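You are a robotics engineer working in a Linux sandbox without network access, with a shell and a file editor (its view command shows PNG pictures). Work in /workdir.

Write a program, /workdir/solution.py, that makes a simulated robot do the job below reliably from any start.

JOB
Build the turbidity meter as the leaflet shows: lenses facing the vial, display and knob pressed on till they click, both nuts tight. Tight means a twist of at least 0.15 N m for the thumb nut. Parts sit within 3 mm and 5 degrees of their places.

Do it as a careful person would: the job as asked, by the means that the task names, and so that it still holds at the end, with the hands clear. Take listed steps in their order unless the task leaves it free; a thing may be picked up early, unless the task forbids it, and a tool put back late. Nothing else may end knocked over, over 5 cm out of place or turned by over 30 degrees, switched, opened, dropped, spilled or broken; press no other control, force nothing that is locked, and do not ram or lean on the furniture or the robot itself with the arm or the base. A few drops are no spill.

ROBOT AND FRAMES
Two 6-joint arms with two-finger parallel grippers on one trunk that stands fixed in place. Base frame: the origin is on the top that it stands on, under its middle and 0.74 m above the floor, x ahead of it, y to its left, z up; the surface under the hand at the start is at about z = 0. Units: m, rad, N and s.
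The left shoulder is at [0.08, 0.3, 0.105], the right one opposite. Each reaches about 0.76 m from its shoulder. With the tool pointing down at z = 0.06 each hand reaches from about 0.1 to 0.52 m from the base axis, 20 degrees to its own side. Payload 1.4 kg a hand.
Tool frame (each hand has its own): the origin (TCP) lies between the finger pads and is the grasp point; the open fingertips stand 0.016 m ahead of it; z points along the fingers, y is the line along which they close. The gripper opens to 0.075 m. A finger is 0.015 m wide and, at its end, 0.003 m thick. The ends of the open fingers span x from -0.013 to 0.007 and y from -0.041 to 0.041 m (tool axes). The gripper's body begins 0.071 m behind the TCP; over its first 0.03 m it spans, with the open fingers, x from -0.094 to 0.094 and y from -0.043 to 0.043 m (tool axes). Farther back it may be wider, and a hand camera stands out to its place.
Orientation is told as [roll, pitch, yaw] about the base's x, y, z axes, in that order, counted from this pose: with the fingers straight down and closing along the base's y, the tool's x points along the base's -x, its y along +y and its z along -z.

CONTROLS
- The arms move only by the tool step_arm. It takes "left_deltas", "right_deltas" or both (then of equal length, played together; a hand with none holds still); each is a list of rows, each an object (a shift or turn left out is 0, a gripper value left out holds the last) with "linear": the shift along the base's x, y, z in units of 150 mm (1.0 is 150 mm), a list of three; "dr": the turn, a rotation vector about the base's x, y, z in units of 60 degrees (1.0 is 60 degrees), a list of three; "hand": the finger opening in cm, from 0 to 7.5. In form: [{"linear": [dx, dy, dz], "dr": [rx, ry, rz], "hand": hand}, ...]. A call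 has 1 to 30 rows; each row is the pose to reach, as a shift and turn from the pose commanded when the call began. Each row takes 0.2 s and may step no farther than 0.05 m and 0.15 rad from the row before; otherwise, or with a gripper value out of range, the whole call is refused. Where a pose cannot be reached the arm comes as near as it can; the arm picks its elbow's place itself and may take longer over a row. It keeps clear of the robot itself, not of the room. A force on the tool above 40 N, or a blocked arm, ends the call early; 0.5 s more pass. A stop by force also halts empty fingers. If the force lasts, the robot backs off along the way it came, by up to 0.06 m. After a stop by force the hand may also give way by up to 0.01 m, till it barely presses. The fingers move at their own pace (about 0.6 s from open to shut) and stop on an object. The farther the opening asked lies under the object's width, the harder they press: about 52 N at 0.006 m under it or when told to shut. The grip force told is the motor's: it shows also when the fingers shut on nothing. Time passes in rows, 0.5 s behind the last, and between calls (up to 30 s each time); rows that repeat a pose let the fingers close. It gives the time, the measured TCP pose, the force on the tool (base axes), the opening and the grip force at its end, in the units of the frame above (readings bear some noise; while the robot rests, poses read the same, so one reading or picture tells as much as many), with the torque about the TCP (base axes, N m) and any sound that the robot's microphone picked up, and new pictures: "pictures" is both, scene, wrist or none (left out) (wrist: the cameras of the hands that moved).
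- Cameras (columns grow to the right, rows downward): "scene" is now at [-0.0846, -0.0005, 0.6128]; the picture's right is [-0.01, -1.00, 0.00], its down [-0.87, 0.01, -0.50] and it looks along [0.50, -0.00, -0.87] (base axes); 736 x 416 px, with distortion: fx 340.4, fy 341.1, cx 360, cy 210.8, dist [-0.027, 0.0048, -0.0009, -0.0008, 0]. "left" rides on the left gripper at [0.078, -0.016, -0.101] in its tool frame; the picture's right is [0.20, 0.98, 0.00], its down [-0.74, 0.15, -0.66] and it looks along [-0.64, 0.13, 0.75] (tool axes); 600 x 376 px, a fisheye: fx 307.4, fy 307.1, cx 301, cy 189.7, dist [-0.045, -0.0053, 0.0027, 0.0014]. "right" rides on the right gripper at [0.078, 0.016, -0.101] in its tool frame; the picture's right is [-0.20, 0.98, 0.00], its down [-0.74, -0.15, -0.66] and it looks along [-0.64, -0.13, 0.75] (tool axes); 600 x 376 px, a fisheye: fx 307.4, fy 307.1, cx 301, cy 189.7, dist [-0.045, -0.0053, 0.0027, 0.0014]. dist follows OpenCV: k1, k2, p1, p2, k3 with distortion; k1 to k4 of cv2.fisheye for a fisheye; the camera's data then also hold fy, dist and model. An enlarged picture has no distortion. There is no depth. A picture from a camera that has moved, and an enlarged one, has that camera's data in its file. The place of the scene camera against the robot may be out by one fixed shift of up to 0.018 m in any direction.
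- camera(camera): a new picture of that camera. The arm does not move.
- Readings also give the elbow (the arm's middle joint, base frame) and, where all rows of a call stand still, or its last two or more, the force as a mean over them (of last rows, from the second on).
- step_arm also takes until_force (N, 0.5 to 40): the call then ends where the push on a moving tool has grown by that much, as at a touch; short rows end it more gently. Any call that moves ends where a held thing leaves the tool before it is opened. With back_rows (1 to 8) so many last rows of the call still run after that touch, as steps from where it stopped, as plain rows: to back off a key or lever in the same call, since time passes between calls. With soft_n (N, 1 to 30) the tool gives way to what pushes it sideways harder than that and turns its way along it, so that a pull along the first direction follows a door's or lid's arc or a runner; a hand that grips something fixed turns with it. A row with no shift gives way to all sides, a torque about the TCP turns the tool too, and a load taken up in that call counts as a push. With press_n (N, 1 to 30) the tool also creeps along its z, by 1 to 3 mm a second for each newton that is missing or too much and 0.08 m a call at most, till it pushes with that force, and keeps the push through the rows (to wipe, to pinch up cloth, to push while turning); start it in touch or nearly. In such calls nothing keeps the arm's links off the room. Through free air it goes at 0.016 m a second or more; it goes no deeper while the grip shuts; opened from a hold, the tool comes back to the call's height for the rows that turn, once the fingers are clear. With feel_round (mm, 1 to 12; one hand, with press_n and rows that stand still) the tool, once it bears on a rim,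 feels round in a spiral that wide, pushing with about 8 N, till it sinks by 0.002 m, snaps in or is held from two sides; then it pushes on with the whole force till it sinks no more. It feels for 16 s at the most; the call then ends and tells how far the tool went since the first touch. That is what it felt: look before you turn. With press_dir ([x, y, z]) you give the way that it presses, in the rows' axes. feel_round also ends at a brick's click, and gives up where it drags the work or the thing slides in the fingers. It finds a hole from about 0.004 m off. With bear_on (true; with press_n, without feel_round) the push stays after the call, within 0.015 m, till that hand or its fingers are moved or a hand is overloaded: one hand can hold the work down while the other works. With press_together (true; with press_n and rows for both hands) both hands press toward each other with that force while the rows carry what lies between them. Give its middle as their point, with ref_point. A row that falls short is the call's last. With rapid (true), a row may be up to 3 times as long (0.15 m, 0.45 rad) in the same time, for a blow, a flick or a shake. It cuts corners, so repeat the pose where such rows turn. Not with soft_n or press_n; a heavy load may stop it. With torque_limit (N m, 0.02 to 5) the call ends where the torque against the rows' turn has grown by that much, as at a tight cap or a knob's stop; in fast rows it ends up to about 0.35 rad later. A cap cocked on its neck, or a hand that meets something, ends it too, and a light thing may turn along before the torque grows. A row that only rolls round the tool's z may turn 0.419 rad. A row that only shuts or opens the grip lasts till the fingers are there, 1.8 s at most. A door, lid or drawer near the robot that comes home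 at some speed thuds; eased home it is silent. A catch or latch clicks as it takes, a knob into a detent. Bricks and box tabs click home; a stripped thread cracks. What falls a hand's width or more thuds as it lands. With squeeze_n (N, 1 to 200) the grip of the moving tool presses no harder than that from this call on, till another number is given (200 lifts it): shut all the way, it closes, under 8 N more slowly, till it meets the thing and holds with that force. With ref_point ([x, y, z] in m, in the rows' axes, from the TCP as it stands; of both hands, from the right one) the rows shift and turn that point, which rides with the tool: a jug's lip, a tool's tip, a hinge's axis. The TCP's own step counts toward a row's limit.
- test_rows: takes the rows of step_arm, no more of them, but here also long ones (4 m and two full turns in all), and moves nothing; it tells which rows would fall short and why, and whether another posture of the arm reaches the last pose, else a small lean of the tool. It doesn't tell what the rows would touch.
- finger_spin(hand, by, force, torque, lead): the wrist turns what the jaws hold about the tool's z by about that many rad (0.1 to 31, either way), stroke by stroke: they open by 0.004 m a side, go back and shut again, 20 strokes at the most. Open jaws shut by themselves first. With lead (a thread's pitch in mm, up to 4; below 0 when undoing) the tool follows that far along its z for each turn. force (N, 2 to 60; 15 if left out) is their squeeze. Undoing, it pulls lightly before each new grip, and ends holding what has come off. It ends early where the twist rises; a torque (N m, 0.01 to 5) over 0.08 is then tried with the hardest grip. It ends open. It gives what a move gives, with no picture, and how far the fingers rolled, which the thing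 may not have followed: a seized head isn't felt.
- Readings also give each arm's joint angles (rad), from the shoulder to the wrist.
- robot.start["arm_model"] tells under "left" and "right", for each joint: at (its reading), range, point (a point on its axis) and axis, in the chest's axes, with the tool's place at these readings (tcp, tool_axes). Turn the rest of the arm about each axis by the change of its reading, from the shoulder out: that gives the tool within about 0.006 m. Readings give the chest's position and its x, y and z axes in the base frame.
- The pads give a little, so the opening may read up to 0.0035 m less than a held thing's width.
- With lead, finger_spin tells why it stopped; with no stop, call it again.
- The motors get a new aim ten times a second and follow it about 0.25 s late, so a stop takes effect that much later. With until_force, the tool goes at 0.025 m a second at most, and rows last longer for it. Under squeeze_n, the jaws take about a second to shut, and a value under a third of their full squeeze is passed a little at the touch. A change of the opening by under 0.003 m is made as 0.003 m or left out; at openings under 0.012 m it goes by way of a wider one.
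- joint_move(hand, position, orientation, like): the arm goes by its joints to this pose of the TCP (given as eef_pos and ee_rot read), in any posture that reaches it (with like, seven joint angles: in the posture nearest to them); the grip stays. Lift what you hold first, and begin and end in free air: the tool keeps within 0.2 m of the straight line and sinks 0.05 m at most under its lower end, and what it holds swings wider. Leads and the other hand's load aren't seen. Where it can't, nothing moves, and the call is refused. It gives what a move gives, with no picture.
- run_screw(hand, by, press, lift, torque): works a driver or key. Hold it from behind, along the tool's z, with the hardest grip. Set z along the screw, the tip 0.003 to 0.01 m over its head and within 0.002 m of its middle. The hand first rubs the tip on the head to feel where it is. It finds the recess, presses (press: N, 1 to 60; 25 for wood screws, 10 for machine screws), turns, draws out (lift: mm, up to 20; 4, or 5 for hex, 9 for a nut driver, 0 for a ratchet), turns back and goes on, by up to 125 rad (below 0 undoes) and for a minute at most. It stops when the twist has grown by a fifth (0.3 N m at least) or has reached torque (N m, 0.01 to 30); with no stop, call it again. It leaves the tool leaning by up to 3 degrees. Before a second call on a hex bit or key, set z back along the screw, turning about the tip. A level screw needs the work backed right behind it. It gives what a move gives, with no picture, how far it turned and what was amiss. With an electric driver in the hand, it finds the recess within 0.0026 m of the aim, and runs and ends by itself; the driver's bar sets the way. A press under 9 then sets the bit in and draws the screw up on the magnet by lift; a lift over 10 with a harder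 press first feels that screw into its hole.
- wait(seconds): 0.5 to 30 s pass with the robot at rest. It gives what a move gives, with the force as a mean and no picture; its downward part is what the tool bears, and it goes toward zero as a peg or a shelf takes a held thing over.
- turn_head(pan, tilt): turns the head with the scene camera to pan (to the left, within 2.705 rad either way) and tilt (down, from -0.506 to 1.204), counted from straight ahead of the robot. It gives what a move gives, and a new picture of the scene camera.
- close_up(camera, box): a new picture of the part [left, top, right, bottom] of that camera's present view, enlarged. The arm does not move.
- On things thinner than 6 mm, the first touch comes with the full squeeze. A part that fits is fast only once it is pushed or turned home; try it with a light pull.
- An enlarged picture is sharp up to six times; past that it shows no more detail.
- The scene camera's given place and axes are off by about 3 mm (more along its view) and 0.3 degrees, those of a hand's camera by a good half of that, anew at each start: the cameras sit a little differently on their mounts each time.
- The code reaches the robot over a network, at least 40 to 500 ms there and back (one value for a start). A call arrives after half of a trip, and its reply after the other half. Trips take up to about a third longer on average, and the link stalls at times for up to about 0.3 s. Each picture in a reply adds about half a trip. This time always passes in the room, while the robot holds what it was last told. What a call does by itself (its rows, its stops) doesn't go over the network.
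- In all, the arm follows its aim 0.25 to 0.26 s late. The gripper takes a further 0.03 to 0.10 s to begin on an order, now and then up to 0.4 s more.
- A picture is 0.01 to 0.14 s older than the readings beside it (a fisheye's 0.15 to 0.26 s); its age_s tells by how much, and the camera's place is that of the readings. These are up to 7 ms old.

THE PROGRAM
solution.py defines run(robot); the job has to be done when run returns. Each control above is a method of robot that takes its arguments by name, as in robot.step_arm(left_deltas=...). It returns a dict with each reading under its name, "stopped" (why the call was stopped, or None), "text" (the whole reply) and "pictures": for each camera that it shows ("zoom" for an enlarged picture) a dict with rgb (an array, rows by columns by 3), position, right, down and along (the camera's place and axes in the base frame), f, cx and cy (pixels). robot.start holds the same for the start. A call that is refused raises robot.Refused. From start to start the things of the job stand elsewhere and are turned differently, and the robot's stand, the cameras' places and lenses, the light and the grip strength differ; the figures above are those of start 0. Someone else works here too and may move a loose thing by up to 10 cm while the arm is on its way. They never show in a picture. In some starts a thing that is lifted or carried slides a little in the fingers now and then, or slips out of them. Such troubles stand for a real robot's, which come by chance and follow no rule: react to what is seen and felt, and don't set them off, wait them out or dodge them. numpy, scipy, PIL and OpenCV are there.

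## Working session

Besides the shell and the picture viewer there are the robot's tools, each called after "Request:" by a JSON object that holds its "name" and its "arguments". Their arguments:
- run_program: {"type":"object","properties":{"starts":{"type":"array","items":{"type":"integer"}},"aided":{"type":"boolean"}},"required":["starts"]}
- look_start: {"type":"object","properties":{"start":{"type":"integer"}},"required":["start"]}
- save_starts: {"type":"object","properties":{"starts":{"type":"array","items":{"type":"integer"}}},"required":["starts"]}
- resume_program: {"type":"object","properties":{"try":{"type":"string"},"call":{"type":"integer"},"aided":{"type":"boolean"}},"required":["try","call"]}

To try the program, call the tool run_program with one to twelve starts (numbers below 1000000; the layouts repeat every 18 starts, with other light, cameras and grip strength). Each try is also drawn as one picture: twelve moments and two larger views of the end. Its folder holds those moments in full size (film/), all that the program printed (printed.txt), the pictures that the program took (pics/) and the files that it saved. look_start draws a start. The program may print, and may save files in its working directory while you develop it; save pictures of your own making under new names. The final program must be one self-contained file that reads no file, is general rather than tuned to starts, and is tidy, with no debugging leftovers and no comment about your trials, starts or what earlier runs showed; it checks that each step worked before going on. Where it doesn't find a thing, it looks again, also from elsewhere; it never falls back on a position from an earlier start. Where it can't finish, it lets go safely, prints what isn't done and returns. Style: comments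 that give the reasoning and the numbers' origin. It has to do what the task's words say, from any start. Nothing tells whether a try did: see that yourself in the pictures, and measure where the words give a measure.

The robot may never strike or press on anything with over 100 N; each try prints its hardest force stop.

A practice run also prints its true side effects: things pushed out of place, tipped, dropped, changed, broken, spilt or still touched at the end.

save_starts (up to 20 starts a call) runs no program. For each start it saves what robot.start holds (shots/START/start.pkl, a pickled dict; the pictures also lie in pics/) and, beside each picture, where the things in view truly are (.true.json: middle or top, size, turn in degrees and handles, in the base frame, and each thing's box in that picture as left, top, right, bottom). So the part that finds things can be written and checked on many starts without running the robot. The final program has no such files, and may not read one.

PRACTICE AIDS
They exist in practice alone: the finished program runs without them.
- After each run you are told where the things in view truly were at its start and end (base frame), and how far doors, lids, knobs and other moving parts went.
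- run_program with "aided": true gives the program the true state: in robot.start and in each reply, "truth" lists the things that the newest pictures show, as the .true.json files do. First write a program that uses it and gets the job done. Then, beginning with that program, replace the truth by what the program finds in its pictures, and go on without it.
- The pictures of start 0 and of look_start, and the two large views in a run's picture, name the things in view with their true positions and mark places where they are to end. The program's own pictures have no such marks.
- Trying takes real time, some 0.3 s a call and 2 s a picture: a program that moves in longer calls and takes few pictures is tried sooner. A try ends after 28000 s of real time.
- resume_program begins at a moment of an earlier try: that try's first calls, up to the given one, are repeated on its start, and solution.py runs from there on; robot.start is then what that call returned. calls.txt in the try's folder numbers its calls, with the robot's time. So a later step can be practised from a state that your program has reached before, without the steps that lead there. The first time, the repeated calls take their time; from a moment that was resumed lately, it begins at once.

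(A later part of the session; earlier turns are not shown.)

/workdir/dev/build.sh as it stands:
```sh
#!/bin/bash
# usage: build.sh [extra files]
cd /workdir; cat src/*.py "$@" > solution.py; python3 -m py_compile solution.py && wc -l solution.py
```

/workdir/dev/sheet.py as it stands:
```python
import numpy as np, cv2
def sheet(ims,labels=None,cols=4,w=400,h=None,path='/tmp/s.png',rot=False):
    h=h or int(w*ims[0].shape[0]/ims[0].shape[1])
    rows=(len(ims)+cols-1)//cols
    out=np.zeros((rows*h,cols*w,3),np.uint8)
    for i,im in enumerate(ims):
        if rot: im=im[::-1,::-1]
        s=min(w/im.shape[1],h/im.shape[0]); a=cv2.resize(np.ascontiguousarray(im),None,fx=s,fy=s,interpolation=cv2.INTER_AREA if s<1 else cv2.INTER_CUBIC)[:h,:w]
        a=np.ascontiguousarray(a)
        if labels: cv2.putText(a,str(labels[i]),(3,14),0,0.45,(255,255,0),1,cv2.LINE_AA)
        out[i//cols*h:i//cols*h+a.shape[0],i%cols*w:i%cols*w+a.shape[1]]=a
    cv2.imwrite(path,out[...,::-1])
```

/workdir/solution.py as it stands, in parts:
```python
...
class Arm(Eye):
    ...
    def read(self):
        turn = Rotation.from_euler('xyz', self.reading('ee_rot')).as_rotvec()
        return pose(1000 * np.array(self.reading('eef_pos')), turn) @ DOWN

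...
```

```bash
cd /workdir; cat src/g_planning.py src/h_handling.py
```

```text
# ----------------------------------------------------------------------------
# Choosing grasps and ways.
# ----------------------------------------------------------------------------

# Per part, the best first: the yaw of the tool, the width between the pads, and where the
# fingertips go: x, and height over the foot. They stay 2.5 mm or more over the table and over the
# rim of the part's seat. The board has only 2.5 mm of edge over its rim, so its header is best.
CARD_PINCHES = [(90, 20, 0, 19), (0, 8.1, 0, 19)]
PINCHES = {
    'block': [(0, 46, 0, 7.5), (90, 58, 0, 7.5)],
    'lamp': CARD_PINCHES, 'beam': CARD_PINCHES, 'scatter': CARD_PINCHES,
    'battery': [(0, 42, 0, 10), (90, 24, 0, 10)],
    'board': [(0, 14, -7, 12), (90, 60, 0, 2.5)],
    'display': [(0, 30, 0, 3), (90, 34, 0, 3)],
    'cover': [(0, 60, x, 14) for x in (-3, -35, 35)],
    'nut': [(0, 24, 0, 6)], 'vial': [(0, 24.8, 0, 47)], 'knob': [(0, 19, 0, 4)], 'hood': [(0, 40, 0, 12)],
}
TIP = pose((0, 0, 16))  # the fingertips in the tool's frame


class Grasp:
    """T is the tool's pose in the part's frame."""

    def __init__(self, T, width, rank, pitch):
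        self.T, self.width, self.pitch = T, width, abs(pitch)
        self.cost = min(rank, 1) + self.pitch / 12  # it grows whenever the grasp has failed
        self.opening = min(75.0, width + 12)


def grasps_of(kind):
    """Pitching the tool about the line between its pads lets it reach farther out."""
    turns = range(0, 360, 20) if kind in ROUND else (0, 180)
    return [Grasp(upright(x, 0, z + 4 * abs(np.sin(pitch * DEG)), (yaw + turn) * DEG)
                  @ pose(turn=(0, pitch * DEG, 0)) @ DOWN @ inverse(TIP), width, rank, pitch)
            for rank, (yaw, width, x, z) in enumerate(PINCHES[kind]) for turn in turns
            for pitch in (0, -10, 10, -20, 20, -28, 28)]


GRASPS = {kind: grasps_of(kind) for kind in PINCHES}


def block_points(x, y, z, step):
    """Points on the faces of a box with these (low, high) ranges."""
    ticks = [np.linspace(low, high, int((high - low) / step) + 2) for low, high in (x, y, z)]
    grid = np.stack(np.meshgrid(*ticks), -1).reshape(-1, 3)
    return grid[np.any((grid == grid.min(0)) | (grid == grid.max(0)), 1)]


def outline_of(shape, margin=0, step=6):
    """Points on a box round a shape."""
    return block_points(*zip(shape.corners.min(0) - margin, shape.corners.max(0) + margin), step)


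def finger_points():
    """Points on a finger's pad and back, closer together than a stud is thick."""
    points = []
    for z in np.arange(16, -57, -4.0):
        front, back, thick = min(6.9, 20.1 - z), -4 - 0.92 * (16 - z), np.interp(-z, (-16, 16, 56), (2.5, 8, 25))
        for x in np.linspace(front, back, int((front - back) / 5) + 2):
            points += [(x, 0, z), (x, np.interp(x, (back, front), (min(thick, 5), thick)), z)]
    return np.array(points)


FINGER_POINTS = finger_points()
BODY_POINTS = np.vstack([block_points((-100, 22), (-62, 62), (-100, -57), 14),  # the fingers' slides
                         block_points((22, 96), (-43, 43), (-125, -71), 14),  # the camera
                         block_points((-94, 6), (-45, 45), (-250, -100), 30)])  # the wrist


def hand_points(opening):
    return np.vstack([(FINGER_POINTS + [0, opening / 2, 0]) * [1, side, 1] for side in (1, -1)])


# The head's mast and the arms' feet with their plates, as a hand camera shows them.
FIXTURES = [(Shape([disc(0, 0, 110, 0, 55, BLACK), disc(0, 0, 84, 0, 105, BLACK), disc(-10, 0, 60, 0, 600, BLACK),
                    *(disc(60, y, 84, 0, 150, BLACK) for y in (-300, 300))], 50), EYE)]
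PLATES = [(Shape([box(60, y, 76, 204, 0, 2, BLACK) for y in (-300, 300)], 50), EYE)]


def room(T, opening, things):
    """The clearance of a hand at this pose; the body counts 8 mm larger than it is."""
    tips, body = apply(T, hand_points(opening)), apply(T, BODY_POINTS)
    return min(clearance(tips, things, 8), tips[:, 2].min() + 2, clearance(body, things, 16) - 8,
               body[:, 2].min() - 8)


def lift_for(T, grasp, kind):
    """How far over a grasp the open fingers clear the part, which stands at T."""
    corners = SHAPES[kind].corners
    top = apply(T, corners[corners[:, 2] < {'cover': 40, 'board': 27}.get(kind, 99)])[:, 2].max()
    return top + 4 - apply(T @ grasp.T, hand_points(0))[:, 2].min()


def strain(arm, T, lift):
    """A cost that grows as joints near their ends at this tool pose or over it; inf beyond them."""
    slack = min(leeway(arm.joints_at(raised(T, height))) for height in (0, lift))
    return 10 * max(0, 0.15 - slack) if slack > 0 else np.inf


def crowding(T, opening, things):
    gap = room(T, opening, things)
    return 0.6 * max(0, 5 - gap) if gap > 1 else np.inf


class Move:
    """One arm takes a part by one grasp and brings it to `seat` in the chassis, or else to `spot`."""

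    def __init__(self, cost, arm, thing, grasp, seat=None, spot=None):
        self.cost, self.arm, self.thing, self.grasp, self.seat, self.spot = cost, arm, thing, grasp, seat, spot


DETOUR = 4.0  # what setting a part down and taking it again costs, against a cramped or tilted grasp


class Planner(Bench):
    def obstacles(self, without=None):
        return self.standing(self.members(without) if without else ()) + self.clutter + FIXTURES

    def park(self, arm, swing=1.8):
        """Swing an arm out to its side, out of the other's way and of the head camera's view."""
        q = np.array([swing * SIDES[arm.side], 0.3, 1.1, 1.3, 0, 0])
        if np.abs(arm.joints - q).max() > 0.2:
            goal = arm.true_pose(q, self.belief.x[arm.index])
            follow(arm, route(arm, goal, self.obstacles(), arm.opening, 120))

    def give_way(self, arm):
        for other in self.arms:
            if other is not arm:
                self.park(other)

    def allowed(self, arm, T):
        """The robot keeps its own margin round its body; within 50 mm of that, it is asked."""
        if clearance(apply(T, BODY_POINTS), FIXTURES, 50) >= 50:
            return True
        self.give_way(arm)
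        path = route(arm, T, [], 0, T[2, 3] + 30)
        rows = arm.rows([path[i] for i in thinned(len(path), 8)])
        return 'last pose' not in self.link.call('test_rows', **{f'{arm.side}_deltas': rows})['text']

    def seats_for(self, kind):
        """The free places for this kind of part, in the chassis' frame."""
        carrier, places = SEATS[kind].carrier, SEATS[kind].places
        base = EYE if carrier == 'chassis' else self.first(carrier).seat
        taken = [thing.seat[:3, 3] for thing in self.things if thing.kind == kind and thing.seat is not None]
        return [base @ T for T in places if all(norm((base @ T)[:3, 3] - at) > 10 for at in taken)]

    def takes(self, thing, T, ways):
        """Moves for those of the ways {(arm, grasp): cost} that serve for a part at T, cheapest first."""
        things = self.obstacles(thing) + [(self.model(thing), T)]
        moves = []
        for (arm, grasp), cost in ways.items():
            cost += strain(arm, T @ grasp.T, lift_for(T, grasp, thing.kind))
            if cost < np.inf:
                cost += crowding(T @ grasp.T, grasp.opening, things)
            if cost < np.inf:
                moves.append(Move(cost, arm, thing, grasp))
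        moves.sort(key=lambda move: move.cost)
        return (move for move in moves if self.allowed(move.arm, T @ move.grasp.T))

    def seating(self, arm, thing, grasp):
        """The best move into a seat with this grasp, or None. A round part goes in at any yaw."""
        if grasp.pitch > 20:
            return None
        things, moves = self.obstacles(thing), []
        turns = np.arange(0, 360, 20) * DEG if thing.kind in ROUND else [0]
        for seat in (place @ upright(yaw=turn) for place in self.seats_for(thing.kind) for turn in turns):
            T = self.chassis.T @ seat @ grasp.T
            cost = strain(arm, T, SEATS[thing.kind].free + 6) + 0.2 * abs(arm.joints_at(T)[5])
            if cost < np.inf:
                cost += 2 * grasp.cost + crowding(T, grasp.width + 6, things)
            if cost < np.inf:
                moves.append(Move(cost, arm, thing, grasp, seat=seat))
        moves.sort(key=lambda move: move.cost)
        return next((move for move in moves if self.allowed(arm, self.chassis.T @ move.seat @ grasp.T)), None)

    def spots(self, thing):
        """Free places on the table to stand a part on, the nearest to the chassis first."""
        things = self.obstacles(thing) + PLATES
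        points = outline_of(thing.shape, step=12)
        places = [upright(x, y, 0, yaw * DEG) for x in range(140, 400, 30) for y in range(-270, 271, 30)
                  for yaw in range(0, 360, 30)]
        places.sort(key=lambda T: norm(T[:2, 3] - (self.chassis.T[:2, 3] + thing.T[:2, 3] + [440, 0]) / 4))
        return (T for T in places if clearance(apply(T, points), things, 25) > 20)

    def plan(self, thing):
        """The next move toward the part's seat: straight in, or by way of the table to grip anew."""
        ways = {(arm, grasp): grasp.cost for arm in self.arms for grasp in GRASPS[thing.kind]}
        best, starts = Move(np.inf, None, thing, None), {}
        for pick in self.takes(thing, thing.T, ways):
            if pick.cost >= best.cost:
                break
            if pick.cost < min(starts.values(), default=np.inf) + 2:
                starts[pick.arm, pick.grasp] = pick.cost
            end = self.seating(pick.arm, thing, pick.grasp)
            if end and pick.cost + end.cost < best.cost:
                best = Move(pick.cost + end.cost, pick.arm, thing, pick.grasp, seat=end.seat)
        if starts and best.cost > DETOUR + min(starts.values()):
            ends = {(arm, grasp): end.cost for arm, grasp in ways for end in [self.seating(arm, thing, grasp)] if end}
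            ends = {way: cost for way, cost in ends.items() if cost < min(ends.values()) + 1.5}
            floor = DETOUR + min(starts.values()) + min(ends.values(), default=np.inf)
            for count, spot in enumerate(self.spots(thing)):
                # Each further place that is tried lowers the demands.
                if best.cost <= floor + 0.5 + count / 100:
                    break
                first = next(self.takes(thing, spot, starts), None)
                second = first and next(self.takes(thing, spot, ends), None)
                if second and DETOUR + first.cost + second.cost < best.cost:
                    best = Move(DETOUR + first.cost + second.cost, first.arm, thing, first.grasp, spot=spot)
        return best if best.arm else None


def within_reach(arm, T):
    """The joints for this pose, with the tool leaned outward as far as that is needed."""
    outward = unit((T[:3, 3] - shoulder(arm.side)) * [1, 1, 0])
    for lean in np.arange(0, 50, 2) * DEG:
        q = arm.joints_at(changed(T, np.r_[0, 0, 0, lean * np.cross(outward, UP)]))
        if min(q[2] - LOWEST[2], HIGHEST[3] - q[3]) > 0:
            break
    return q


def route(arm, goal, things, opening, floor):
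    """Read poses that take the hand up, across and down to the goal, as low as is clear."""
    start, errors = arm.tool, arm.belief.x[arm.index]
    points = np.vstack([hand_points(opening), BODY_POINTS])
    if arm.held:
        points = np.vstack([points, apply(arm.grip, outline_of(arm.held.shape))])
    first, last = arm.joints, within_reach(arm, goal)
    count = int(max(np.abs(last - first) / [0.07, 0.07, 0.1, 0.1, 0.1, 0.11])) + 1
    across = [arm.true_pose(q, errors) for q in np.linspace(first, last, count + 1)]
    for height in np.arange(max(start[2, 3], goal[2, 3], floor), 220, 12):
        high = [raised(T, height - T[2, 3]) for T in across]
        poses = (arm.true_pose(within_reach(arm, T), errors) for T in high[1:-1])
        if all(clearance(apply(T, points), things, 10) > 8 for T in poses):
            break
    path = straight(start, high[0], 25) + high[1:] + straight(high[-1], goal, 25)
    return [forward(arm.side, within_reach(arm, T)) for T in path]


class Trouble(Exception):
    """A step did not work."""


def glide(arm, path, opening=None, **options):
    """Play a path of any length, with rows put in wherever two poses lie too far apart. Returns
    why it was stopped, or None."""
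    rows = [T for A, B in zip([arm.origin] + path, path) for T in straight(A, B, 42)]
    stopped = None
    while rows and not stopped:
        # A call's rows count from where the last call ended.
        rows = straight(arm.origin, rows[0], 42) + rows[1:]
        stopped, rows = arm.play(rows[:30], opening, **options), rows[30:]
    return stopped


def follow(arm, path, opening=None):
    stopped = glide(arm, path, opening)
    if stopped:
        raise Trouble(f'the {arm.side} arm was stopped on its way: {stopped}')


# ----------------------------------------------------------------------------
# Picking up and setting down.
# ----------------------------------------------------------------------------

def apart(A, B):
    """How far two tool poses lie apart; a turn counts as it shows 30 mm from the grasp point."""
    miss = difference(A, B)
    return norm(miss[:3]) + 30 * norm(miss[3:])


class Handler(Planner):
    def travel(self, arm, goal, opening=None):
        self.give_way(arm)
        width = max(arm.opening, opening or 0)
        path = route(arm, goal, self.obstacles(), width, 0 if arm.held else 95)
        if opening and opening > arm.opening + 3 and arm.tool[2, 3] < 92:
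            # The fingers open only over the tallest part, the 64 mm of a stud.
            rise = next(i for i, T in enumerate(path) if T[2, 3] > min(90, path[0][2, 3] + 60) or i > 4)
            follow(arm, path[:rise + 1])
            path = path[rise + 1:]
        follow(arm, path, opening)

    def come_to(self, arm, T, within):
        """Settle at a pose till the readings agree with it."""
        for _ in range(3):
            if arm.go(T):
                raise Trouble(f'the {arm.side} hand was stopped')
            if apart(arm.tool, T) < within:
                break

    def close_look(self, eye, thing, margin=8):
        return eye.photo(apply(inverse(eye.tool) @ thing.T, outline_of(thing.shape, margin, 60)))

    def pick(self, move):
        arm, thing, grasp = move.arm, move.thing, move.grasp
        lift, rest = lift_for(thing.T, grasp, thing.kind), thing.rest
        self.travel(arm, raised(thing.T @ grasp.T, lift + 18), grasp.opening)
        thing.loosen(1.5, 2)
        self.look_round(arm)
        for count in range(3):
            self.come_to(arm, raised(thing.T @ grasp.T, lift), 1.2)
            picture = self.close_look(arm, thing)
            fit = self.fit(arm, [picture], thing) if count else self.fit_either_way(arm, picture, thing)
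            if not self.learn(arm, thing, fit):
                thing.lost = True
                raise Trouble(f'the {thing.kind} is not where it was')
            if thing.rest is not rest:
                raise Trouble(f'the {thing.kind} stands the other way round')
            if apart(arm.tool, raised(thing.T @ grasp.T, lift)) < 2:
                break
        arm.go(thing.T @ grasp.T, stride=8)
        if apart(arm.tool, thing.T @ grasp.T) > 2.5:
            arm.go(thing.T @ grasp.T)
        if apart(arm.tool, thing.T @ grasp.T) > 6:
            grasp.cost += 1
            raise Trouble(f'the fingers do not get round the {thing.kind}')
        arm.set_fingers(0, squeeze_n=30 if thing.kind == 'vial' else 200)
        arm.held, arm.grasp, arm.grip = thing, grasp, inverse(arm.tool) @ thing.T
        arm.grip[1, 3] = inverse(grasp.T)[1, 3]  # the fingers have centred it
        arm.go(raised(arm.tool, 10))
        self.check_grip(arm)

    def holds(self, arm):
        """The pads give, so the opening reads up to 3.5 mm under the width."""
        return -4.5 < arm.opening - arm.grasp.width < 2

    def check_grip(self, arm, picture=None):
        if not self.holds(arm):
            raise Trouble(f'the {arm.held.kind} is not in the hand')
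        if not self.measure_grip(arm, [picture or arm.photo(apply(arm.grip, outline_of(arm.held.shape, 8, 60)))]):
            # It may have slid out of that picture.
            if not self.measure_grip(arm, [arm.photo(apply(arm.grip, outline_of(arm.held.shape, 20, 60)))], 0.35):
                raise Trouble(f'the {arm.held.kind} cannot be made out in the hand')

    def let_go(self, arm):
        """Open the fingers, and lift them clear of the part."""
        thing, T = arm.held, arm.tool @ arm.grip
        arm.set_fingers(min(75, arm.grasp.width + 6))
        arm.held = None
        arm.go(raised(arm.tool, lift_for(T, Grasp(inverse(arm.grip), 0, 0, 0), thing.kind) + 6))

    def set_down(self, arm, spot):
        thing = arm.held
        self.travel(arm, raised(spot, 12) @ inverse(arm.grip))
        self.look_round(arm)
        if self.holds(arm):
            self.measure_grip(arm, [arm.photo(apply(arm.grip, outline_of(thing.shape, 12, 60)))])
        else:
            raise Trouble(f'the {thing.kind} is not in the hand')
        self.come_to(arm, raised(spot, 5) @ inverse(arm.grip), 1.5)
        # The arm lags by up to 4 mm, so the part just touches the table.
        arm.go(raised(spot, -4) @ inverse(arm.grip), stride=4, bearing=True)
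        T = arm.tool @ arm.grip
        thing.put(upright(*T[:2, 3], 0, yaw_of(T)))
        self.let_go(arm)
        thing.lost = not self.observe(arm, [self.close_look(arm, thing)], thing)


# ----------------------------------------------------------------------------
# Finding the parts.
# ----------------------------------------------------------------------------

class Finder(Handler):
    def hover(self, arm, x, y):
        """Hold the hand camera 230 mm over the table, looking outward past this place."""
        away = np.array([x, y]) - shoulder(arm.side)[:2]
        self.travel(arm, upright(x, y, 130, 0.5 * np.arctan2(away[1], away[0])) @ DOWN, None if arm.held else 75)

    def charts(self):
        """Views of the table: from the head past the arms in two postures, then from the hands."""
        swings = (1.8, 0) if abs(self.arms[0].joints[0]) + abs(self.arms[1].joints[0]) > 0.2 else (None, 1.8)
        for swing in swings:
            for arm in self.arms if swing is not None else ():
                self.park(arm, swing)
            chart = Chart(self.head, np.array([280, 0, 0]))
            self.find_leaflet(chart.picture)
            yield chart
        for arm in self.arms:
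            for x, y in ((330, 80), (200, 80), (330, 300), (230, 330), (150, 490)):
                self.hover(arm, x, y * SIDES[arm.side])
                self.look_round(arm)
                yield Chart(arm, arm.tool[:3, 3] * [1, 1, 0])

    def find_leaflet(self, picture):
        """It stands behind the parts and faces the robot; the arms have to keep off it."""
        tool = self.head.tool
        found = [match for yaw in np.arange(-10, 11, 2) * DEG for y in (-170, 0, 170)
                 for match in sweep(picture, LEAFLET, inverse(tool) @ upright(510, y, 0, yaw), [], 3, 90, tool[:2, :3])]
        score, T = max(found, key=lambda match: match[0])
        say('LEAFLET', round(score, 2), (tool @ T)[:3, 3])
        if score > 0.3:
            self.clutter = [(LEAFLET, tool @ T)]

    def confirm(self, chart, thing, T):
        """Take a close-up of a guess; a part has to match there in colours and in edges."""
        eye, shape = chart.eye, self.model(thing)
        thing.put(T)
        picture, step = self.close_look(eye, thing, 18), float(np.clip(shape.reach / 16, 0.8, 4))
        likeness, T = max(chart.matches(picture, shape, turns_of(shape, T[:3, 3], step), 15, step),
                          key=lambda match: match[0])
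        # Its place is left open, so that the filter ties it to this camera's errors.
        thing.put(T, 25, 5)
        fit = self.fit_either_way(eye, picture, thing, 6) if likeness > 0.55 else None
        thing.lost = not (fit and likeness + fit.quality > 1.3 and self.learn(eye, thing, fit))
        say('  CONFIRM', thing.kind, T[:2, 3], round(yaw_of(thing.T) / DEG), round(likeness, 2), fit and round(fit.quality, 2), 'NO' if thing.lost else '')
        return not thing.lost

    def search(self, chart, thing):
        origin, tried = apply(chart.eye.tool, chart.picture.eye), 0
        others = self.standing(self.members(thing))
        for likeness, T in chart.guesses(self.model(thing)):
            if likeness < 0.5 or tried == 4:
                break
            middle = apply(T, thing.shape.middle * [1, 1, 0.5])
            behind = cast(self.clutter, origin, unit(middle - origin)[None])[0][0] < norm(middle - origin) - 30
            if not behind and clearance(middle[None], others + FIXTURES) > 4:
                tried += 1
                if self.confirm(chart, thing, T):
                    break

    def find(self, wanted):
        """Look for all that is lost, the largest first, till these things are found."""
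        charts = self.charts()
        while any(thing.lost for thing in wanted):
            chart = next(charts, None)
            if chart is None:
                return False
            for thing in sorted(self.things, key=lambda thing: -thing.shape.reach):
                if thing.lost:
                    self.search(chart, thing)
        return True

    def survey(self):
        """Find all parts; then a hand camera shows how far the head camera is out."""
        self.find(self.things)
        for arm in self.arms:
            self.hover(arm, 270, 110 * SIDES[arm.side])
            self.look_round(arm)
        self.park(arm)
        self.find_leaflet(self.head.photo())
```

```bash
cd /workdir; cat src/i_building.py; cat dev/tail.py dev/ck.py dev/dv.py
```

```text
# ----------------------------------------------------------------------------
# Building a part in.
# ----------------------------------------------------------------------------

class Search:
    """Where a seat's mouth may lie round its measured pose, given the dips that missed it."""

    def __init__(self, kind):
        # The third axis is a turn, told as the shift that it gives the part's ends.
        self.lever = 0 if kind in ROUND else SHAPES[kind].high[:2].max()
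        ticks = np.arange(-15, 16) * 0.2
        self.places = np.stack(np.meshgrid(ticks, ticks, ticks[7:-7]), -1)
        square = dot(self.places[..., :2], self.places[..., :2])
        self.chance = ((np.exp(-square / (2 * 0.6 ** 2)) + 0.04 * np.exp(-square / (2 * 1.6 ** 2)))
                       * np.exp(-0.5 * (self.places[..., 2] / (0.01 + 0.3 * DEG * self.lever)) ** 2))

    def missed(self, at):
        """The seats have about half a millimetre of play to each side."""
        self.chance *= 1 - 0.8 * (np.abs(self.places - [*at[:2], at[5] * self.lever]).max(-1) < 0.5)

    def best(self):
        x, y, end = self.places.reshape(-1, 3)[gaussian_filter(self.chance, 2).argmax()]
        return np.array([x, y, 0, 0, 0, end / max(self.lever, 1)])


LEVEL = np.array([1, 1, 0, 0, 0, 1])  # the parts of a change that keep a thing level
LAG = 4  # the hand stops up to so many mm over its aim; beyond that it pushes with 0.7 N per mm


class Builder(Finder):
    def aim(self, move, height, aside=np.zeros(6)):
        """The tool's pose with the held part that far over its seat."""
        return self.chassis.T @ raised(changed(move.seat, aside * LEVEL), height) @ inverse(move.arm.grip)

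    def offset(self, move):
        """How the held part lies from its seat, in the chassis' axes."""
        return difference(inverse(self.chassis.T) @ move.arm.tool @ move.arm.grip, move.seat)

    def see_chassis(self, arm, pictures):
        if not self.observe(arm, pictures, self.chassis, 0.4):
            # A push may have shifted it.
            self.chassis.loosen(8, 4)
            if not self.observe(arm, pictures[:1], self.chassis):
                self.chassis.lost = True
                raise Trouble('the chassis is not where it was')

    def sight(self, move):
        """Measure the chassis, the very feature that takes the part, and the part in the fingers."""
        arm, thing, seat = move.arm, move.thing, SEATS[move.thing.kind]
        if not self.holds(arm):
            raise Trouble(f'the {thing.kind} is not in the hand')
        carrier = self.first(seat.carrier)
        mouth = outline_of(thing.shape, 6, 60) * [1, 1, 0] + seat.gates[0] * UP
        points = np.vstack([apply(arm.grip, outline_of(thing.shape, 3, 60)),
                            apply(inverse(arm.tool) @ self.chassis.T @ move.seat, mouth)])
        pictures = [arm.photo(), arm.photo(points)]
        self.see_chassis(arm, pictures)
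        on_pin = thing.kind in ('nut', 'knob')
        guide, place = (PIN, raised(move.seat, seat.gates[0])) if on_pin else (carrier.shape, carrier.seat)
        if place is not None:
            C = inverse(arm.tool) @ self.chassis.T
            fit = locate(pictures[1:], guide, C @ place, spread([0.6, 0.6, 0.3], [0.1, 0.1, 0.5], C),
                         self.scene(arm, [carrier]))
            if fit.quality > SURE and fit.count > 30:
                found = changed(place, difference(inverse(C) @ fit.T, place) * [1, 1, 0, 0, 0, not on_pin])
                move.seat = found @ inverse(place) @ move.seat
                if not on_pin:
                    carrier.seat = found
        self.check_grip(arm, pictures[1])
        T = self.aim(move, 0)
        if leeway(arm.joints_at(T)) < -0.02 or room(T, arm.opening + 4, self.obstacles()) < 0.1:
            raise Trouble(f'the {thing.kind} has slid too far in the fingers')

    def approach(self, move):
        """Bring the held part over the mouth of its seat."""
        arm, seat = move.arm, SEATS[move.thing.kind]
        self.chassis.loosen(1, 0.5)
        # The cover would hide the chassis, so it first hovers beside it, away from the camera's side.
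        side = np.sign((inverse(self.chassis.T) @ self.aim(move, 0) @ arm.lens.T)[1, 3])
        aside = np.array([0, -60 * side * (move.thing.kind == 'cover'), 0, 0, 0, 0])
        self.travel(arm, self.aim(move, seat.free + 16, aside))
        self.sight(move)
        self.come_to(arm, self.aim(move, seat.free + 9, aside), 1.5)
        self.sight(move)
        if seat.free > seat.gates[0]:
            self.come_to(arm, self.aim(move, seat.free + 6), 1)
            arm.go(self.aim(move, seat.gates[0] + 7), stride=6, bearing=True)

    def dip(self, move, gate, aside, beyond):
        """Lower the part at one spot, aiming `beyond` mm under the gate; returns where it stops.
        It always comes from the same side, so that the joints' friction errs alike each time."""
        move.arm.go(self.aim(move, gate + 7, aside + [1.5, 1.5, 0, 0, 0, 0]), self.aim(move, gate + 4, aside),
                    self.aim(move, gate - beyond, aside), stride=5, bearing=True)
        if not self.holds(move.arm):
            raise Trouble(f'the {move.thing.kind} is not in the hand')
        at = self.offset(move)
        say('  DIP', dv(at), 'aim', dv(aside * LEVEL)[[0, 1, 5]], 'gate', gate, 'beyond', beyond, 'F', move.arm.reading('wrist_force'))
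        return at

    def feel_height(self, move, gate):
        """Pictures tell least well how far along the line of sight a part is. So it is touched down
        well beside its mouth, whose height is known. Returns by how much the hand missed its aim."""
        arm, beside = move.arm, np.array([0, -5, 0, 0, 0, 0])
        for beyond in (9, 14):
            at = self.dip(move, gate, beside, beyond)
            if at[2] > gate - beyond + LAG + 1.5:
                ray = unit(arm.grip[:3, 3] - arm.lens.eye)
                arm.grip[:3, 3] += ray * np.clip(gate - at[2], -3.5, 3.5) / (arm.tool[2, :3] @ ray)
                break
        return at - beside

    def enter(self, move, gate, bottom, bias):
        """Dip the part at a gate till it goes through, and down to the height `bottom`."""
        arm, kind, search = move.arm, move.thing.kind, Search(move.thing.kind)
        # The display's pins take 6 N even when they fit. The cover, caught on one stud, pivots
        # in the fingers at 3 N; it is set on lightly, and only pushed when it lies as meant.
        beyond = {'display': 20, 'cover': 5}.get(kind, 9)
        for count in range(30):
            if count % 8 == 7:
                arm.go(self.aim(move, gate + 7), stride=5, bearing=True)
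                self.sight(move)
            wanted = search.best()
            aside = wanted - bias
            at = self.dip(move, gate, aside, beyond)
            bias = bias + 0.6 * (at - wanted)
            if kind == 'cover' and count % 3 < 2 and norm((at - wanted) * [1, 1, 0, 0, 0, search.lever]) > 0.5:
                continue
            if kind == 'cover' or at[2] < gate - 2.8:
                if at[2] > bottom + 1:
                    arm.go(self.aim(move, bottom - LAG - 1, aside), stride=5, bearing=True)
                say('  BOTTOM', dv(self.offset(move)), arm.reading('wrist_force'))
                if self.offset(move)[2] < bottom + max(2, (gate - bottom) / 4) or self.link.clicked:
                    return bias
                arm.go(self.aim(move, gate + 7, aside), stride=5, bearing=True)
                self.check_grip(arm)
            search.missed(at)
        arm.grasp.cost += 2
        raise Trouble(f'the {kind} does not go in')

    def press(self, move):
        """Push harder step by step, up to about 30 N, till the catch is heard."""
        for beyond in (12, 20, 28, 36, 44):
            if self.link.clicked or move.arm.go(self.aim(move, -beyond), stride=4, bearing=True):
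                break
            say('  PUSH', beyond, dv(self.offset(move)), move.arm.reading('wrist_force'))

    def inspect(self, arm, thing, seat):
        """How a part lies from this pose in the chassis, or None if it is not seen near it."""
        self.chassis.loosen(1.5, 1)
        self.observe(arm, [arm.photo()], self.chassis, 0.4)
        C = inverse(arm.tool) @ self.chassis.T
        fit = locate([self.close_look(arm, thing)], thing.shape, C @ seat, spread([1, 1, 3], 2, C),
                     self.scene(arm, [thing]), 4, up=C[:3, 2])
        miss = difference(inverse(C) @ fit.T, seat)
        say('   SEATED', thing.kind, dv(miss), round(fit.quality, 2))
        return miss if fit.quality > 0.4 else None

    def fit_in(self, move):
        arm, thing, seat = move.arm, move.thing, SEATS[move.thing.kind]
        self.approach(move)
        self.link.clicked = False
        bias = 0.9 * self.feel_height(move, seat.free) if seat.free == seat.gates[0] else np.zeros(6)
        for gate, bottom in zip(seat.gates, [gate + 7 for gate in seat.gates[1:]] + [seat.rest]):
            bias = self.enter(move, gate, bottom, bias)
        if thing.kind in CLICKING:
            self.press(move)
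        rest = seat.rest * (thing.kind == 'nut')
        arm.go(self.aim(move, rest - LAG, -bias), stride=6, bearing=True)
        thing.seat = raised(move.seat, rest)
        self.let_go(arm)
        miss = self.inspect(arm, thing, thing.seat)
        if thing.kind in CLICKING and self.link.clicked:
            return
        if miss is None:
            thing.seat, thing.lost = None, True
            raise Trouble(f'the {thing.kind} is not seen in its seat')
        # The lowest rim is 4.5 mm high; a part that lies on it with one edge tilts by 4 degrees.
        if thing.kind in CLICKING or miss[2] > 3.2 or norm(miss[3:5]) > 3.5 * DEG:
            thing.put(self.chassis.T @ changed(thing.seat, miss))
            raise Trouble(f'the {thing.kind} is not home')


# ----------------------------------------------------------------------------
# Screwing a nut down. It takes six turns of 1 mm, clockwise from above.
# ----------------------------------------------------------------------------

class Strokes:
    """An arm's way round a nut: the yaws from `first` down to `last`, with one grasp."""

    def __init__(self, arm, nut, grasp, first, last):
        self.arm, self.nut, self.grasp, self.first, self.last = arm, nut, grasp, first, last

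    def at(self, yaw, height=0):
        """The pads cover the nut's knurled rim all the way down if it counts as halfway."""
        return upright(*self.nut.T[:2, 3], SEATS['nut'].places[0][2, 3] + 3 + height, yaw) @ self.grasp.T

    @property
    def middle(self):
        return (self.first + self.last) / 2

    @property
    def yaw(self):
        return self.middle + wrap(yaw_of(self.arm.tool @ inverse(self.grasp.T)) - self.middle)

    def path(self, yaws, height=0):
        return [forward(self.arm.side, self.arm.joints_at(self.at(yaw, height))) for yaw in yaws]

    def turn_to(self, yaw, step=0.13, height=0, **options):
        yaws = np.linspace(self.yaw, yaw, int(abs(yaw - self.yaw) / step) + 2)[1:]
        return glide(self.arm, self.path(yaws, height), **options)

    def trim(self, link):
        """Keep within the robot's own margin round its body."""
        ends = []
        for end in (self.first, self.last):
            yaws = np.linspace(self.middle, end, 16)
            text = link.call('test_rows', **{f'{self.arm.side}_deltas': self.arm.rows(self.path(yaws))})['text']
            short = re.search(r'fall short: row (\d+)', text)
            ends.append(yaws[max(0, int(short.group(1)) - 3)] if short else end)
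        self.first, self.last = ends


class Screwer(Builder):
    OPENING = 34  # 5 mm clear of the nut on each side

    def strokes_for(self, nut):
        """The longest free way round a nut. Near the mast, a tool that leans away gets farther."""
        things, options = self.obstacles(nut), []
        yaws = np.arange(126) * np.pi / 31.5
        for arm, grasp in itertools.product(self.arms, GRASPS['nut'][:7]):
            strokes = Strokes(arm, nut, grasp, 0, 0)
            free = [strain(arm, T, 25) < 1.3 and room(T, self.OPENING, things) > 1 for T in map(strokes.at, yaws[:63])]
            for run in re.finditer('1+', ''.join(str(int(value)) for value in 2 * free)):
                first, last = yaws[run.end() - 1], yaws[run.start()]
                options.append((min(first - last, 3) - grasp.cost / 2, Strokes(arm, nut, grasp, first, last)))
        options.sort(key=lambda option: -option[0])
        return (strokes for _, strokes in options
                if strokes.first - strokes.last > 0.8 and self.allowed(strokes.arm, strokes.at(strokes.middle)))

    def regrip(self, strokes, yaw, squeeze):
        arm = strokes.arm
        arm.set_fingers(self.OPENING)
        if strokes.turn_to(yaw):
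            raise Trouble('the hand was stopped beside the nut')
        self.come_to(arm, strokes.at(yaw), 1.5)
        arm.set_fingers(0, squeeze_n=squeeze)
        if abs(arm.opening - 23) > 3:
            raise Trouble('the nut is not between the fingers')

    def wrench(self, strokes):
        """Twist slowly with the full grip, bearing down so that the chassis stays put. Returns if
        the twist rose by 0.25 N m, which leaves a margin over the 0.15 N m asked for."""
        arm, start = strokes.arm, min(strokes.first, max(strokes.yaw, strokes.middle + 0.3))
        self.regrip(strokes, start, 200)
        arm.go(strokes.at(start, -9), bearing=True)
        stopped = strokes.turn_to(start - 0.55, 0.02, -9, torque_limit=0.25, bearing=True)
        say('  WRENCH', round((start - strokes.yaw) / DEG), arm.reading('ft_torque'), arm.reading('wrist_force'), stopped)
        arm.go(strokes.at(strokes.yaw, -2), bearing=True)
        return 'torque' in (stopped or '')

    def tighten(self, nut):
        for strokes in self.strokes_for(nut):
            arm = strokes.arm
            self.travel(arm, strokes.at(strokes.middle, 28), self.OPENING)
            strokes.trim(self.link)
            say('  RANGE', arm.side, strokes.grasp.pitch, round(strokes.first - strokes.last, 2))
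            if strokes.first - strokes.last > 0.7:
                break
        else:
            raise Trouble('no hand can turn the nut')
        self.come_to(arm, strokes.at(strokes.middle, 22), 1.5)
        miss = self.inspect(arm, nut, nut.seat)
        if miss is not None:
            nut.seat = changed(nut.seat, miss * [0.5, 0.5, 0, 0, 0, 0])
        self.come_to(arm, strokes.at(strokes.middle), 1.5)
        turned, tight = 0, False
        while not tight and turned < 10 * 2 * np.pi:
            # A light grip slips before the thread or the chassis' hold on the table gives.
            self.regrip(strokes, strokes.first, 12)
            stopped = strokes.turn_to(strokes.last, torque_limit=0.1)
            turned += max(0.5, strokes.first - strokes.yaw)
            say('  STROKE', round(turned / 6.283, 2), dv(difference(arm.tool, strokes.at(strokes.yaw))), arm.reading('ft_torque'), stopped)
            tight = (stopped or turned > 7.5 * 2 * np.pi) and self.wrench(strokes)
        arm.set_fingers(self.OPENING)
        arm.go(strokes.at(strokes.yaw, 25))
        home = raised(nut.seat, SEATS['nut'].places[0][2, 3] - nut.seat[2, 3])
        miss = self.inspect(arm, nut, home)
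        if not tight or miss is None or miss[2] > 2.5:
            strokes.grasp.cost += 1
            raise Trouble('the nut is not tight')
        nut.seat = home


# ----------------------------------------------------------------------------
# The job.
# ----------------------------------------------------------------------------

class Job(Screwer):
    def __init__(self, robot):
        super().__init__(robot)
        self.done = [self.chassis]

    def advance(self, kind):
        """Make the next move toward building in one part of this kind."""
        parts = [thing for thing in self.things if thing.kind == kind and thing not in self.done]
        if not self.find([self.chassis] + parts[:1] * all(part.lost for part in parts)):
            raise Trouble(f'the {"chassis" if self.chassis.lost else kind} is nowhere to be seen')
        started = [part for part in parts if part.seat is not None]
        if started:
            self.tighten(started[0])
            self.done.append(started[0])
            return
        moves = [move for move in (self.plan(part) for part in parts if not part.lost) if move]
        if not moves:
            for part in parts:
                part.lost = True
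            raise Trouble(f'no hand can take the {kind} to its seat')
        move = min(moves, key=lambda move: move.cost)
        say('=====', kind, move.arm.side, 'width', move.grasp.width, 'pitch', move.grasp.pitch, 'cost', round(move.cost, 1), 'spot' if move.seat is None else '')
        self.pick(move)
        if move.seat is None:
            self.set_down(move.arm, move.spot)
            return
        self.fit_in(move)
        if kind != 'nut':
            self.done.append(move.thing)

    def free_hands(self):
        """After a trouble: lift the hands straight out of the work, and set down what they hold."""
        for arm in self.arms:
            arm.aim = None
            if arm.held and not self.holds(arm):
                arm.held.lost, arm.held = True, None
            if not arm.held and arm.reading('grasp_force') > 3:
                arm.set_fingers(min(75, arm.opening + 8))
            if arm.tool[2, 3] < 125:
                follow(arm, route(arm, raised(arm.tool, 130 - arm.tool[2, 3]), [], 0, 0))
            if arm.held:
                thing, grasp = arm.held, Grasp(inverse(arm.grip), arm.grasp.width, 0, 0)
                self.find([self.chassis])
                spots = (spot for spot in self.spots(thing) if any(self.takes(thing, spot, {(arm, grasp): 0})))
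                spot = next(spots, None)
                if spot is None:
                    raise Trouble(f'there is no place for the {thing.kind}')
                self.set_down(arm, spot)

    def take_step(self, kind):
        """Build in one part of this kind. That takes three moves at most; the rest are for troubles."""
        count, troubled = len(self.done), False
        for _ in range(10):
            try:
                if troubled:
                    self.free_hands()
                self.advance(kind)
                troubled = False
            except (Trouble, self.link.robot.Refused) as trouble:
                print(f'{kind}: {trouble}')
                say('TROUBLE', trouble)
                troubled = True
            if len(self.done) > count:
                return
        raise Trouble(f'the {kind} could not be built in')

    def withdraw(self):
        try:
            self.free_hands()
            for arm in self.arms:
                self.park(arm)
        except (Trouble, self.link.robot.Refused) as trouble:
            print(f'The hands are not clear: {trouble}')


def run(robot):
    job = Job(robot)
    try:
        job.survey()
        for kind in STEPS:
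            job.take_step(kind)
    except (Trouble, robot.Refused) as trouble:
        print(f'Stopped: {trouble}')
    job.withdraw()
    left = STEPS[len(job.done) - 1:]
    print(f'Not built in: {", ".join(left)}.' if left else 'The meter is built.')


# ---- development only ----
import pickle, time as _time, traceback
np.set_printoptions(precision=2, suppress=True, linewidth=200)
KIND={'meter chassis':'chassis','optics block':'block','lamp card':'lamp','beam sensor card':'beam','scatter sensor card':'scatter','main board':'board','battery pack':'battery','display module':'display','meter cover':'cover','thumb nut':'nut','reading knob':'knob','measuring vial':'vial','light hood':'hood'}
_F=open('log.txt','w'); _N=[0]; _LINK=[None]
def say(*a): print(*a,file=_F,flush=True)
def dv(d): return np.r_[d[:3],d[3:]/DEG]
_call=Link.call
def _logged(self,name,**k):
    _LINK[0]=self; before=self.last; r=_call(self,name,**k); _N[0]+=1
    if 'left_eef_pos' in r and name!='turn_head':
        hs=[h for h in SIDES if h+'_deltas' in k or k.get('hand')==h]
        for h in hs:
            n=len(k.get(h+'_deltas',[])); o={a:b for a,b in k.items() if 'deltas' not in a and a!='hand'}
            say(f"#{_N[0]} t={r['t']:.0f} {name[:4]} {h[0]} n={n}",(1000*np.array(r[h+'_eef_pos'])).round(1),'F',np.array(r[h+'_wrist_force']),'Tz',r[h+'_ft_torque'][2],'w',round(1000*r[h+'_gripper_width'],1),r[h+'_grasp_force'],o or '',r['stopped'] or '')
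        extra=[l for l in r['text'].split('\n') if not l.startswith(('t:','left_','right_','chest','head pan','left joints','right joints'))]
        if extra: say('      TEXT',' | '.join(extra)[:600])
        keys={a for a in set(r)-set(before)-{'stopped','text','pictures','truth'} if 'allow' not in a and 'mean force' not in a}
        if keys: say('      KEYS',{a:r[a] for a in keys})
    return r
Link.call=_logged
SAVE={'vial','knob','nut','pin','hood','battery','cover','group','block','lamp','beam','scatter','board','display'}
def _name(shape): return next((n for n,s in {**SHAPES,'pin':PIN,'leaflet':LEAFLET,'f1':FINGERS[1],'f-1':FINGERS[-1]}.items() if s is shape),'group')
def _plain(shape): return [(_plain(s),T) for s,T in shape.members] if isinstance(shape,Group) else _name(shape)
KEEP=False; _locate=locate; _K=[0]
def locate(pictures,shape,prior,covariance,others=(),*a,**k):
    t=_time.process_time(); f=_locate(pictures,shape,prior,covariance,others,*a,**k); _K[0]+=1
    name=_name(shape)
    if name in SAVE and (f.quality<0.62 or KEEP):
        pickle.dump(dict(pics=[{**p.__dict__,'pyramid':{},'rgb':cv2.imencode('.png',p.rgb)[1]} for p in pictures],shape=_plain(shape),prior=prior,cov=covariance,others=[(_plain(s),T) for s,T in others],a=a,k=k,T=f.T),open(f'fit{_K[0]:03d}.pkl','wb'))
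    say(f'   fit{_K[0]} {name} q={f.quality:.2f} n={f.count}','d',dv(difference(f.T,prior)),'sd',dv(np.sqrt(np.diag(f.covariance))),f'{_time.process_time()-t:.1f}s')
    if pictures[0].model is None or f.quality<0.5:
        pic=pictures[0]; im=(255*(pic.rgb/255.)**0.75).astype(np.uint8)
        e=Edges(pic,shape,f.T,others,pic.pixel_size(f.T[:3,3]),most=500)
        if len(e.points):
            e.trace(level_for(pic,f.T[:3,3],0.12),5); g,w,J=e.match(f.T,2*np.maximum(np.hypot(0.12,e.vague)/pic.pixel_size(f.T[:3,3]),0.5*e.scale))
            for p,ww in zip(e.pixels,w): cv2.circle(im,tuple((p*16).astype(int)),18,(0,255,0) if ww>0.4 else (255,0,0),-1,cv2.LINE_AA,4)
        cv2.imwrite(f'fit{_K[0]:03d}.jpg',im[::-1,::-1,::-1] if pic.rgb.shape[1]!=736 else im[...,::-1],[cv2.IMWRITE_JPEG_QUALITY,88])
    return f
def truth_things(reply):
    return [(KIND[t['name']],t) for t in reply.get('truth',[]) if t['name'] in KIND]
def tell_truth(b,kinds=None):
    if 'truth' not in b.link.robot.start: return
    T=truth_things(b.link.call('camera',camera='scene')); c=[t for k,t in T if k=='chassis']
    C=upright(1000*c[0]['centre'][0],1000*c[0]['centre'][1],0,c[0]['yaw']*DEG) if c else b.chassis.T
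    for k,t in T:
        if kinds is None or k in kinds:
            p=apply(inverse(C),1000*np.array(t['centre']))
            say('   TRUTH',k,t['centre'],'in chassis',p.round(1),'foot',round(p[2]-500*t['size'][2],1),'yaw',round(wrap(t['yaw']*DEG-yaw_of(C))/DEG,1),'tilt',t.get('tilt'))
import os
def checkpoint(b,step):
    b.link.call('wait',seconds=0.5)
    eye=lambda a:{k:({**v.__dict__,'pyramid':{}} if k=='lens' else v) for k,v in a.__dict__.items() if k not in('link','belief','held','grasp')}
    pickle.dump(dict(step=step,x=b.belief.x,P=b.belief.P,things=[(t.kind,t.index,t.rest,t.seat,t.lost) for t in b.things],done=[b.things.index(t) for t in b.done],
      arms=[eye(a) for a in b.arms],head=eye(b.head),n=_N[0],clutter=[T for _,T in b.clutter]),open(f'ck{step:02d}.pkl','wb')); say('CHECKPOINT',step,'call',_N[0])
def restore(robot,cls,path=None):
    d=pickle.load(open(path or open('/workdir/dev/resume.txt').read().strip(),'rb'))
    b=cls.__new__(cls); b.link=Link(robot); b.belief=Belief(); b.belief.x,b.belief.P=d['x'],d['P']; b.things=[]; b.clutter=[(LEAFLET,T) for T in d['clutter']]
    def eye(cls,v):
        a=cls.__new__(cls); a.__dict__.update(v); a.link,a.belief=b.link,b.belief; a.held=a.grasp=None
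        a.lens=Picture.__new__(Picture); a.lens.__dict__.update(v['lens']); return a
    b.arms=[eye(Arm,v) for v in d['arms']]; b.head=eye(Head,d['head'])
    for kind,index,rest,seat,lost in d['things']:
        t=Thing.__new__(Thing); t.belief,t.kind,t.shape,t.index,t.rest,t.seat,t.lost=b.belief,kind,SHAPES[kind],index,rest,seat,lost; b.things.append(t)
    b.chassis=b.things[0]; b.done=[b.things[i] for i in d['done']]
    for t in b.things: t.chassis=b.chassis
    _N[0]=d['n']; return b,d['step']
LAST=13
def run(robot):
    if robot.start['t']>1: job,first=restore(robot,Job)
    else: job=Job(robot); first=0
    try:
        if not first: job.survey()
        say('FOUND',[(t.kind,'LOST' if t.lost else np.r_[t.T[:2,3],yaw_of(t.T)/DEG].round(1).tolist()) for t in job.things]); say('HEAD',dv(job.belief.x[job.head.index]))
        for step in range(first,LAST):
            checkpoint(job,step); job.take_step(STEPS[step]); tell_truth(job,[STEPS[step]])
    except Exception:
        say(traceback.format_exc()); print('Stopped:',traceback.format_exc().splitlines()[-1])
    job.withdraw(); tell_truth(job)
    left=STEPS[len(job.done)-1:]; print(f'Not built in: {", ".join(left)}.' if left else 'The meter is built.'); say('END',left,'cpu',round(_time.process_time()))
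"""Development helpers: loads src/* into this namespace."""
import sys, glob, pickle, json, time, os
sys.path.insert(0,'/workdir/dev')
for _f in sorted(glob.glob('/workdir/src/*.py')): exec(compile(open(_f).read(),_f,'exec'))
from sheet import sheet
np.set_printoptions(precision=2,suppress=True,linewidth=170)
def read_pose(rd,h):
    T=np.eye(4); T[:3,:3]=Rotation.from_euler('xyz',rd[h+'_ee_rot']).as_matrix()@np.diag([-1.,1,-1]); T[:3,3]=1000*np.array(rd[h+'_eef_pos']); return T
def overlay(pic,items,others=(),crop=True,up=1,gamma=0.75):
    im=(255*(pic.rgb/255.)**gamma).astype(np.uint8)
    if up!=1: im=cv2.resize(im,None,fx=up,fy=up,interpolation=cv2.INTER_CUBIC)
    P=[]
    for k,(shape,T) in enumerate(items):
        e=Edges(pic,shape,T,list(others)+[it for j,it in enumerate(items) if j!=k],pic.pixel_size(T[:3,3]),most=900)
        if not len(e.points): continue
        e.noise=np.maximum(0.5,np.hypot(.12,e.vague)/pic.pixel_size(T[:3,3])); e.trace(level_for(pic,T[:3,3],0.12),5); g,w,J=e.match(T,2*np.maximum(e.noise,0.5*e.scale))
        u=(e.pixels+0.5)*up-0.5; P.append(u)
        for p,ww in zip(u,w): cv2.circle(im,tuple((p*16).astype(int)),20,(0,255,0) if ww>0.4 else (255,0,0),-1,cv2.LINE_AA,4)
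    if crop and P:
        P=np.vstack(P); a=np.maximum(P.min(0)-15,0).astype(int); b=(P.max(0)+15).astype(int); im=im[a[1]:b[1],a[0]:b[0]]
    return im
def render(pic,things,k=2):
    H,W=pic.rgb.shape[:2]; v,u=np.mgrid[0:H:k,0:W:k]
    rays=unit(np.c_[(np.c_[u.ravel(),v.ravel()]-pic.centre)/pic.f,np.ones(u.size)])@pic.T[:3,:3].T
    d,c=cast(things,pic.eye,rays); return np.clip(np.exp(c)-DARK,0,255).astype(np.uint8).reshape(*u.shape,3)
KIND={'meter chassis':'chassis','optics block':'block','lamp card':'lamp','beam sensor card':'beam','scatter sensor card':'scatter','main board':'board','battery pack':'battery','display module':'display','meter cover':'cover','thumb nut':'nut','reading knob':'knob','measuring vial':'vial','light hood':'hood'}
def truth_of(start):
    TT=json.load(open(f'/workdir/shots/{start%18}/pics/000_scene.true.json'))['things']
    return [(KIND[t['name']],upright(1000*t['centre'][0],1000*t['centre'][1],0,t['yaw']*DEG)) for t in TT if t['name'] in KIND]
```

```bash
cd /workdir; python3 - <<'E'
import re
p='src/g_planning.py'; s=open(p).read()
s=s.replace("""    for height in np.arange(max(start[2, 3], goal[2, 3], floor), 220, 12):
""","""    least = max(start[2, 3], goal[2, 3], floor)
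    for height in np.arange(least, max(least + 1, 220), 12):
""")
open(p,'w').write(s)
E
dev/build.sh dev/tail.py dev/ck.py; python3 -c "import ast;ast.parse(open('solution.py').read())"
```

```text
2075 solution.py
```

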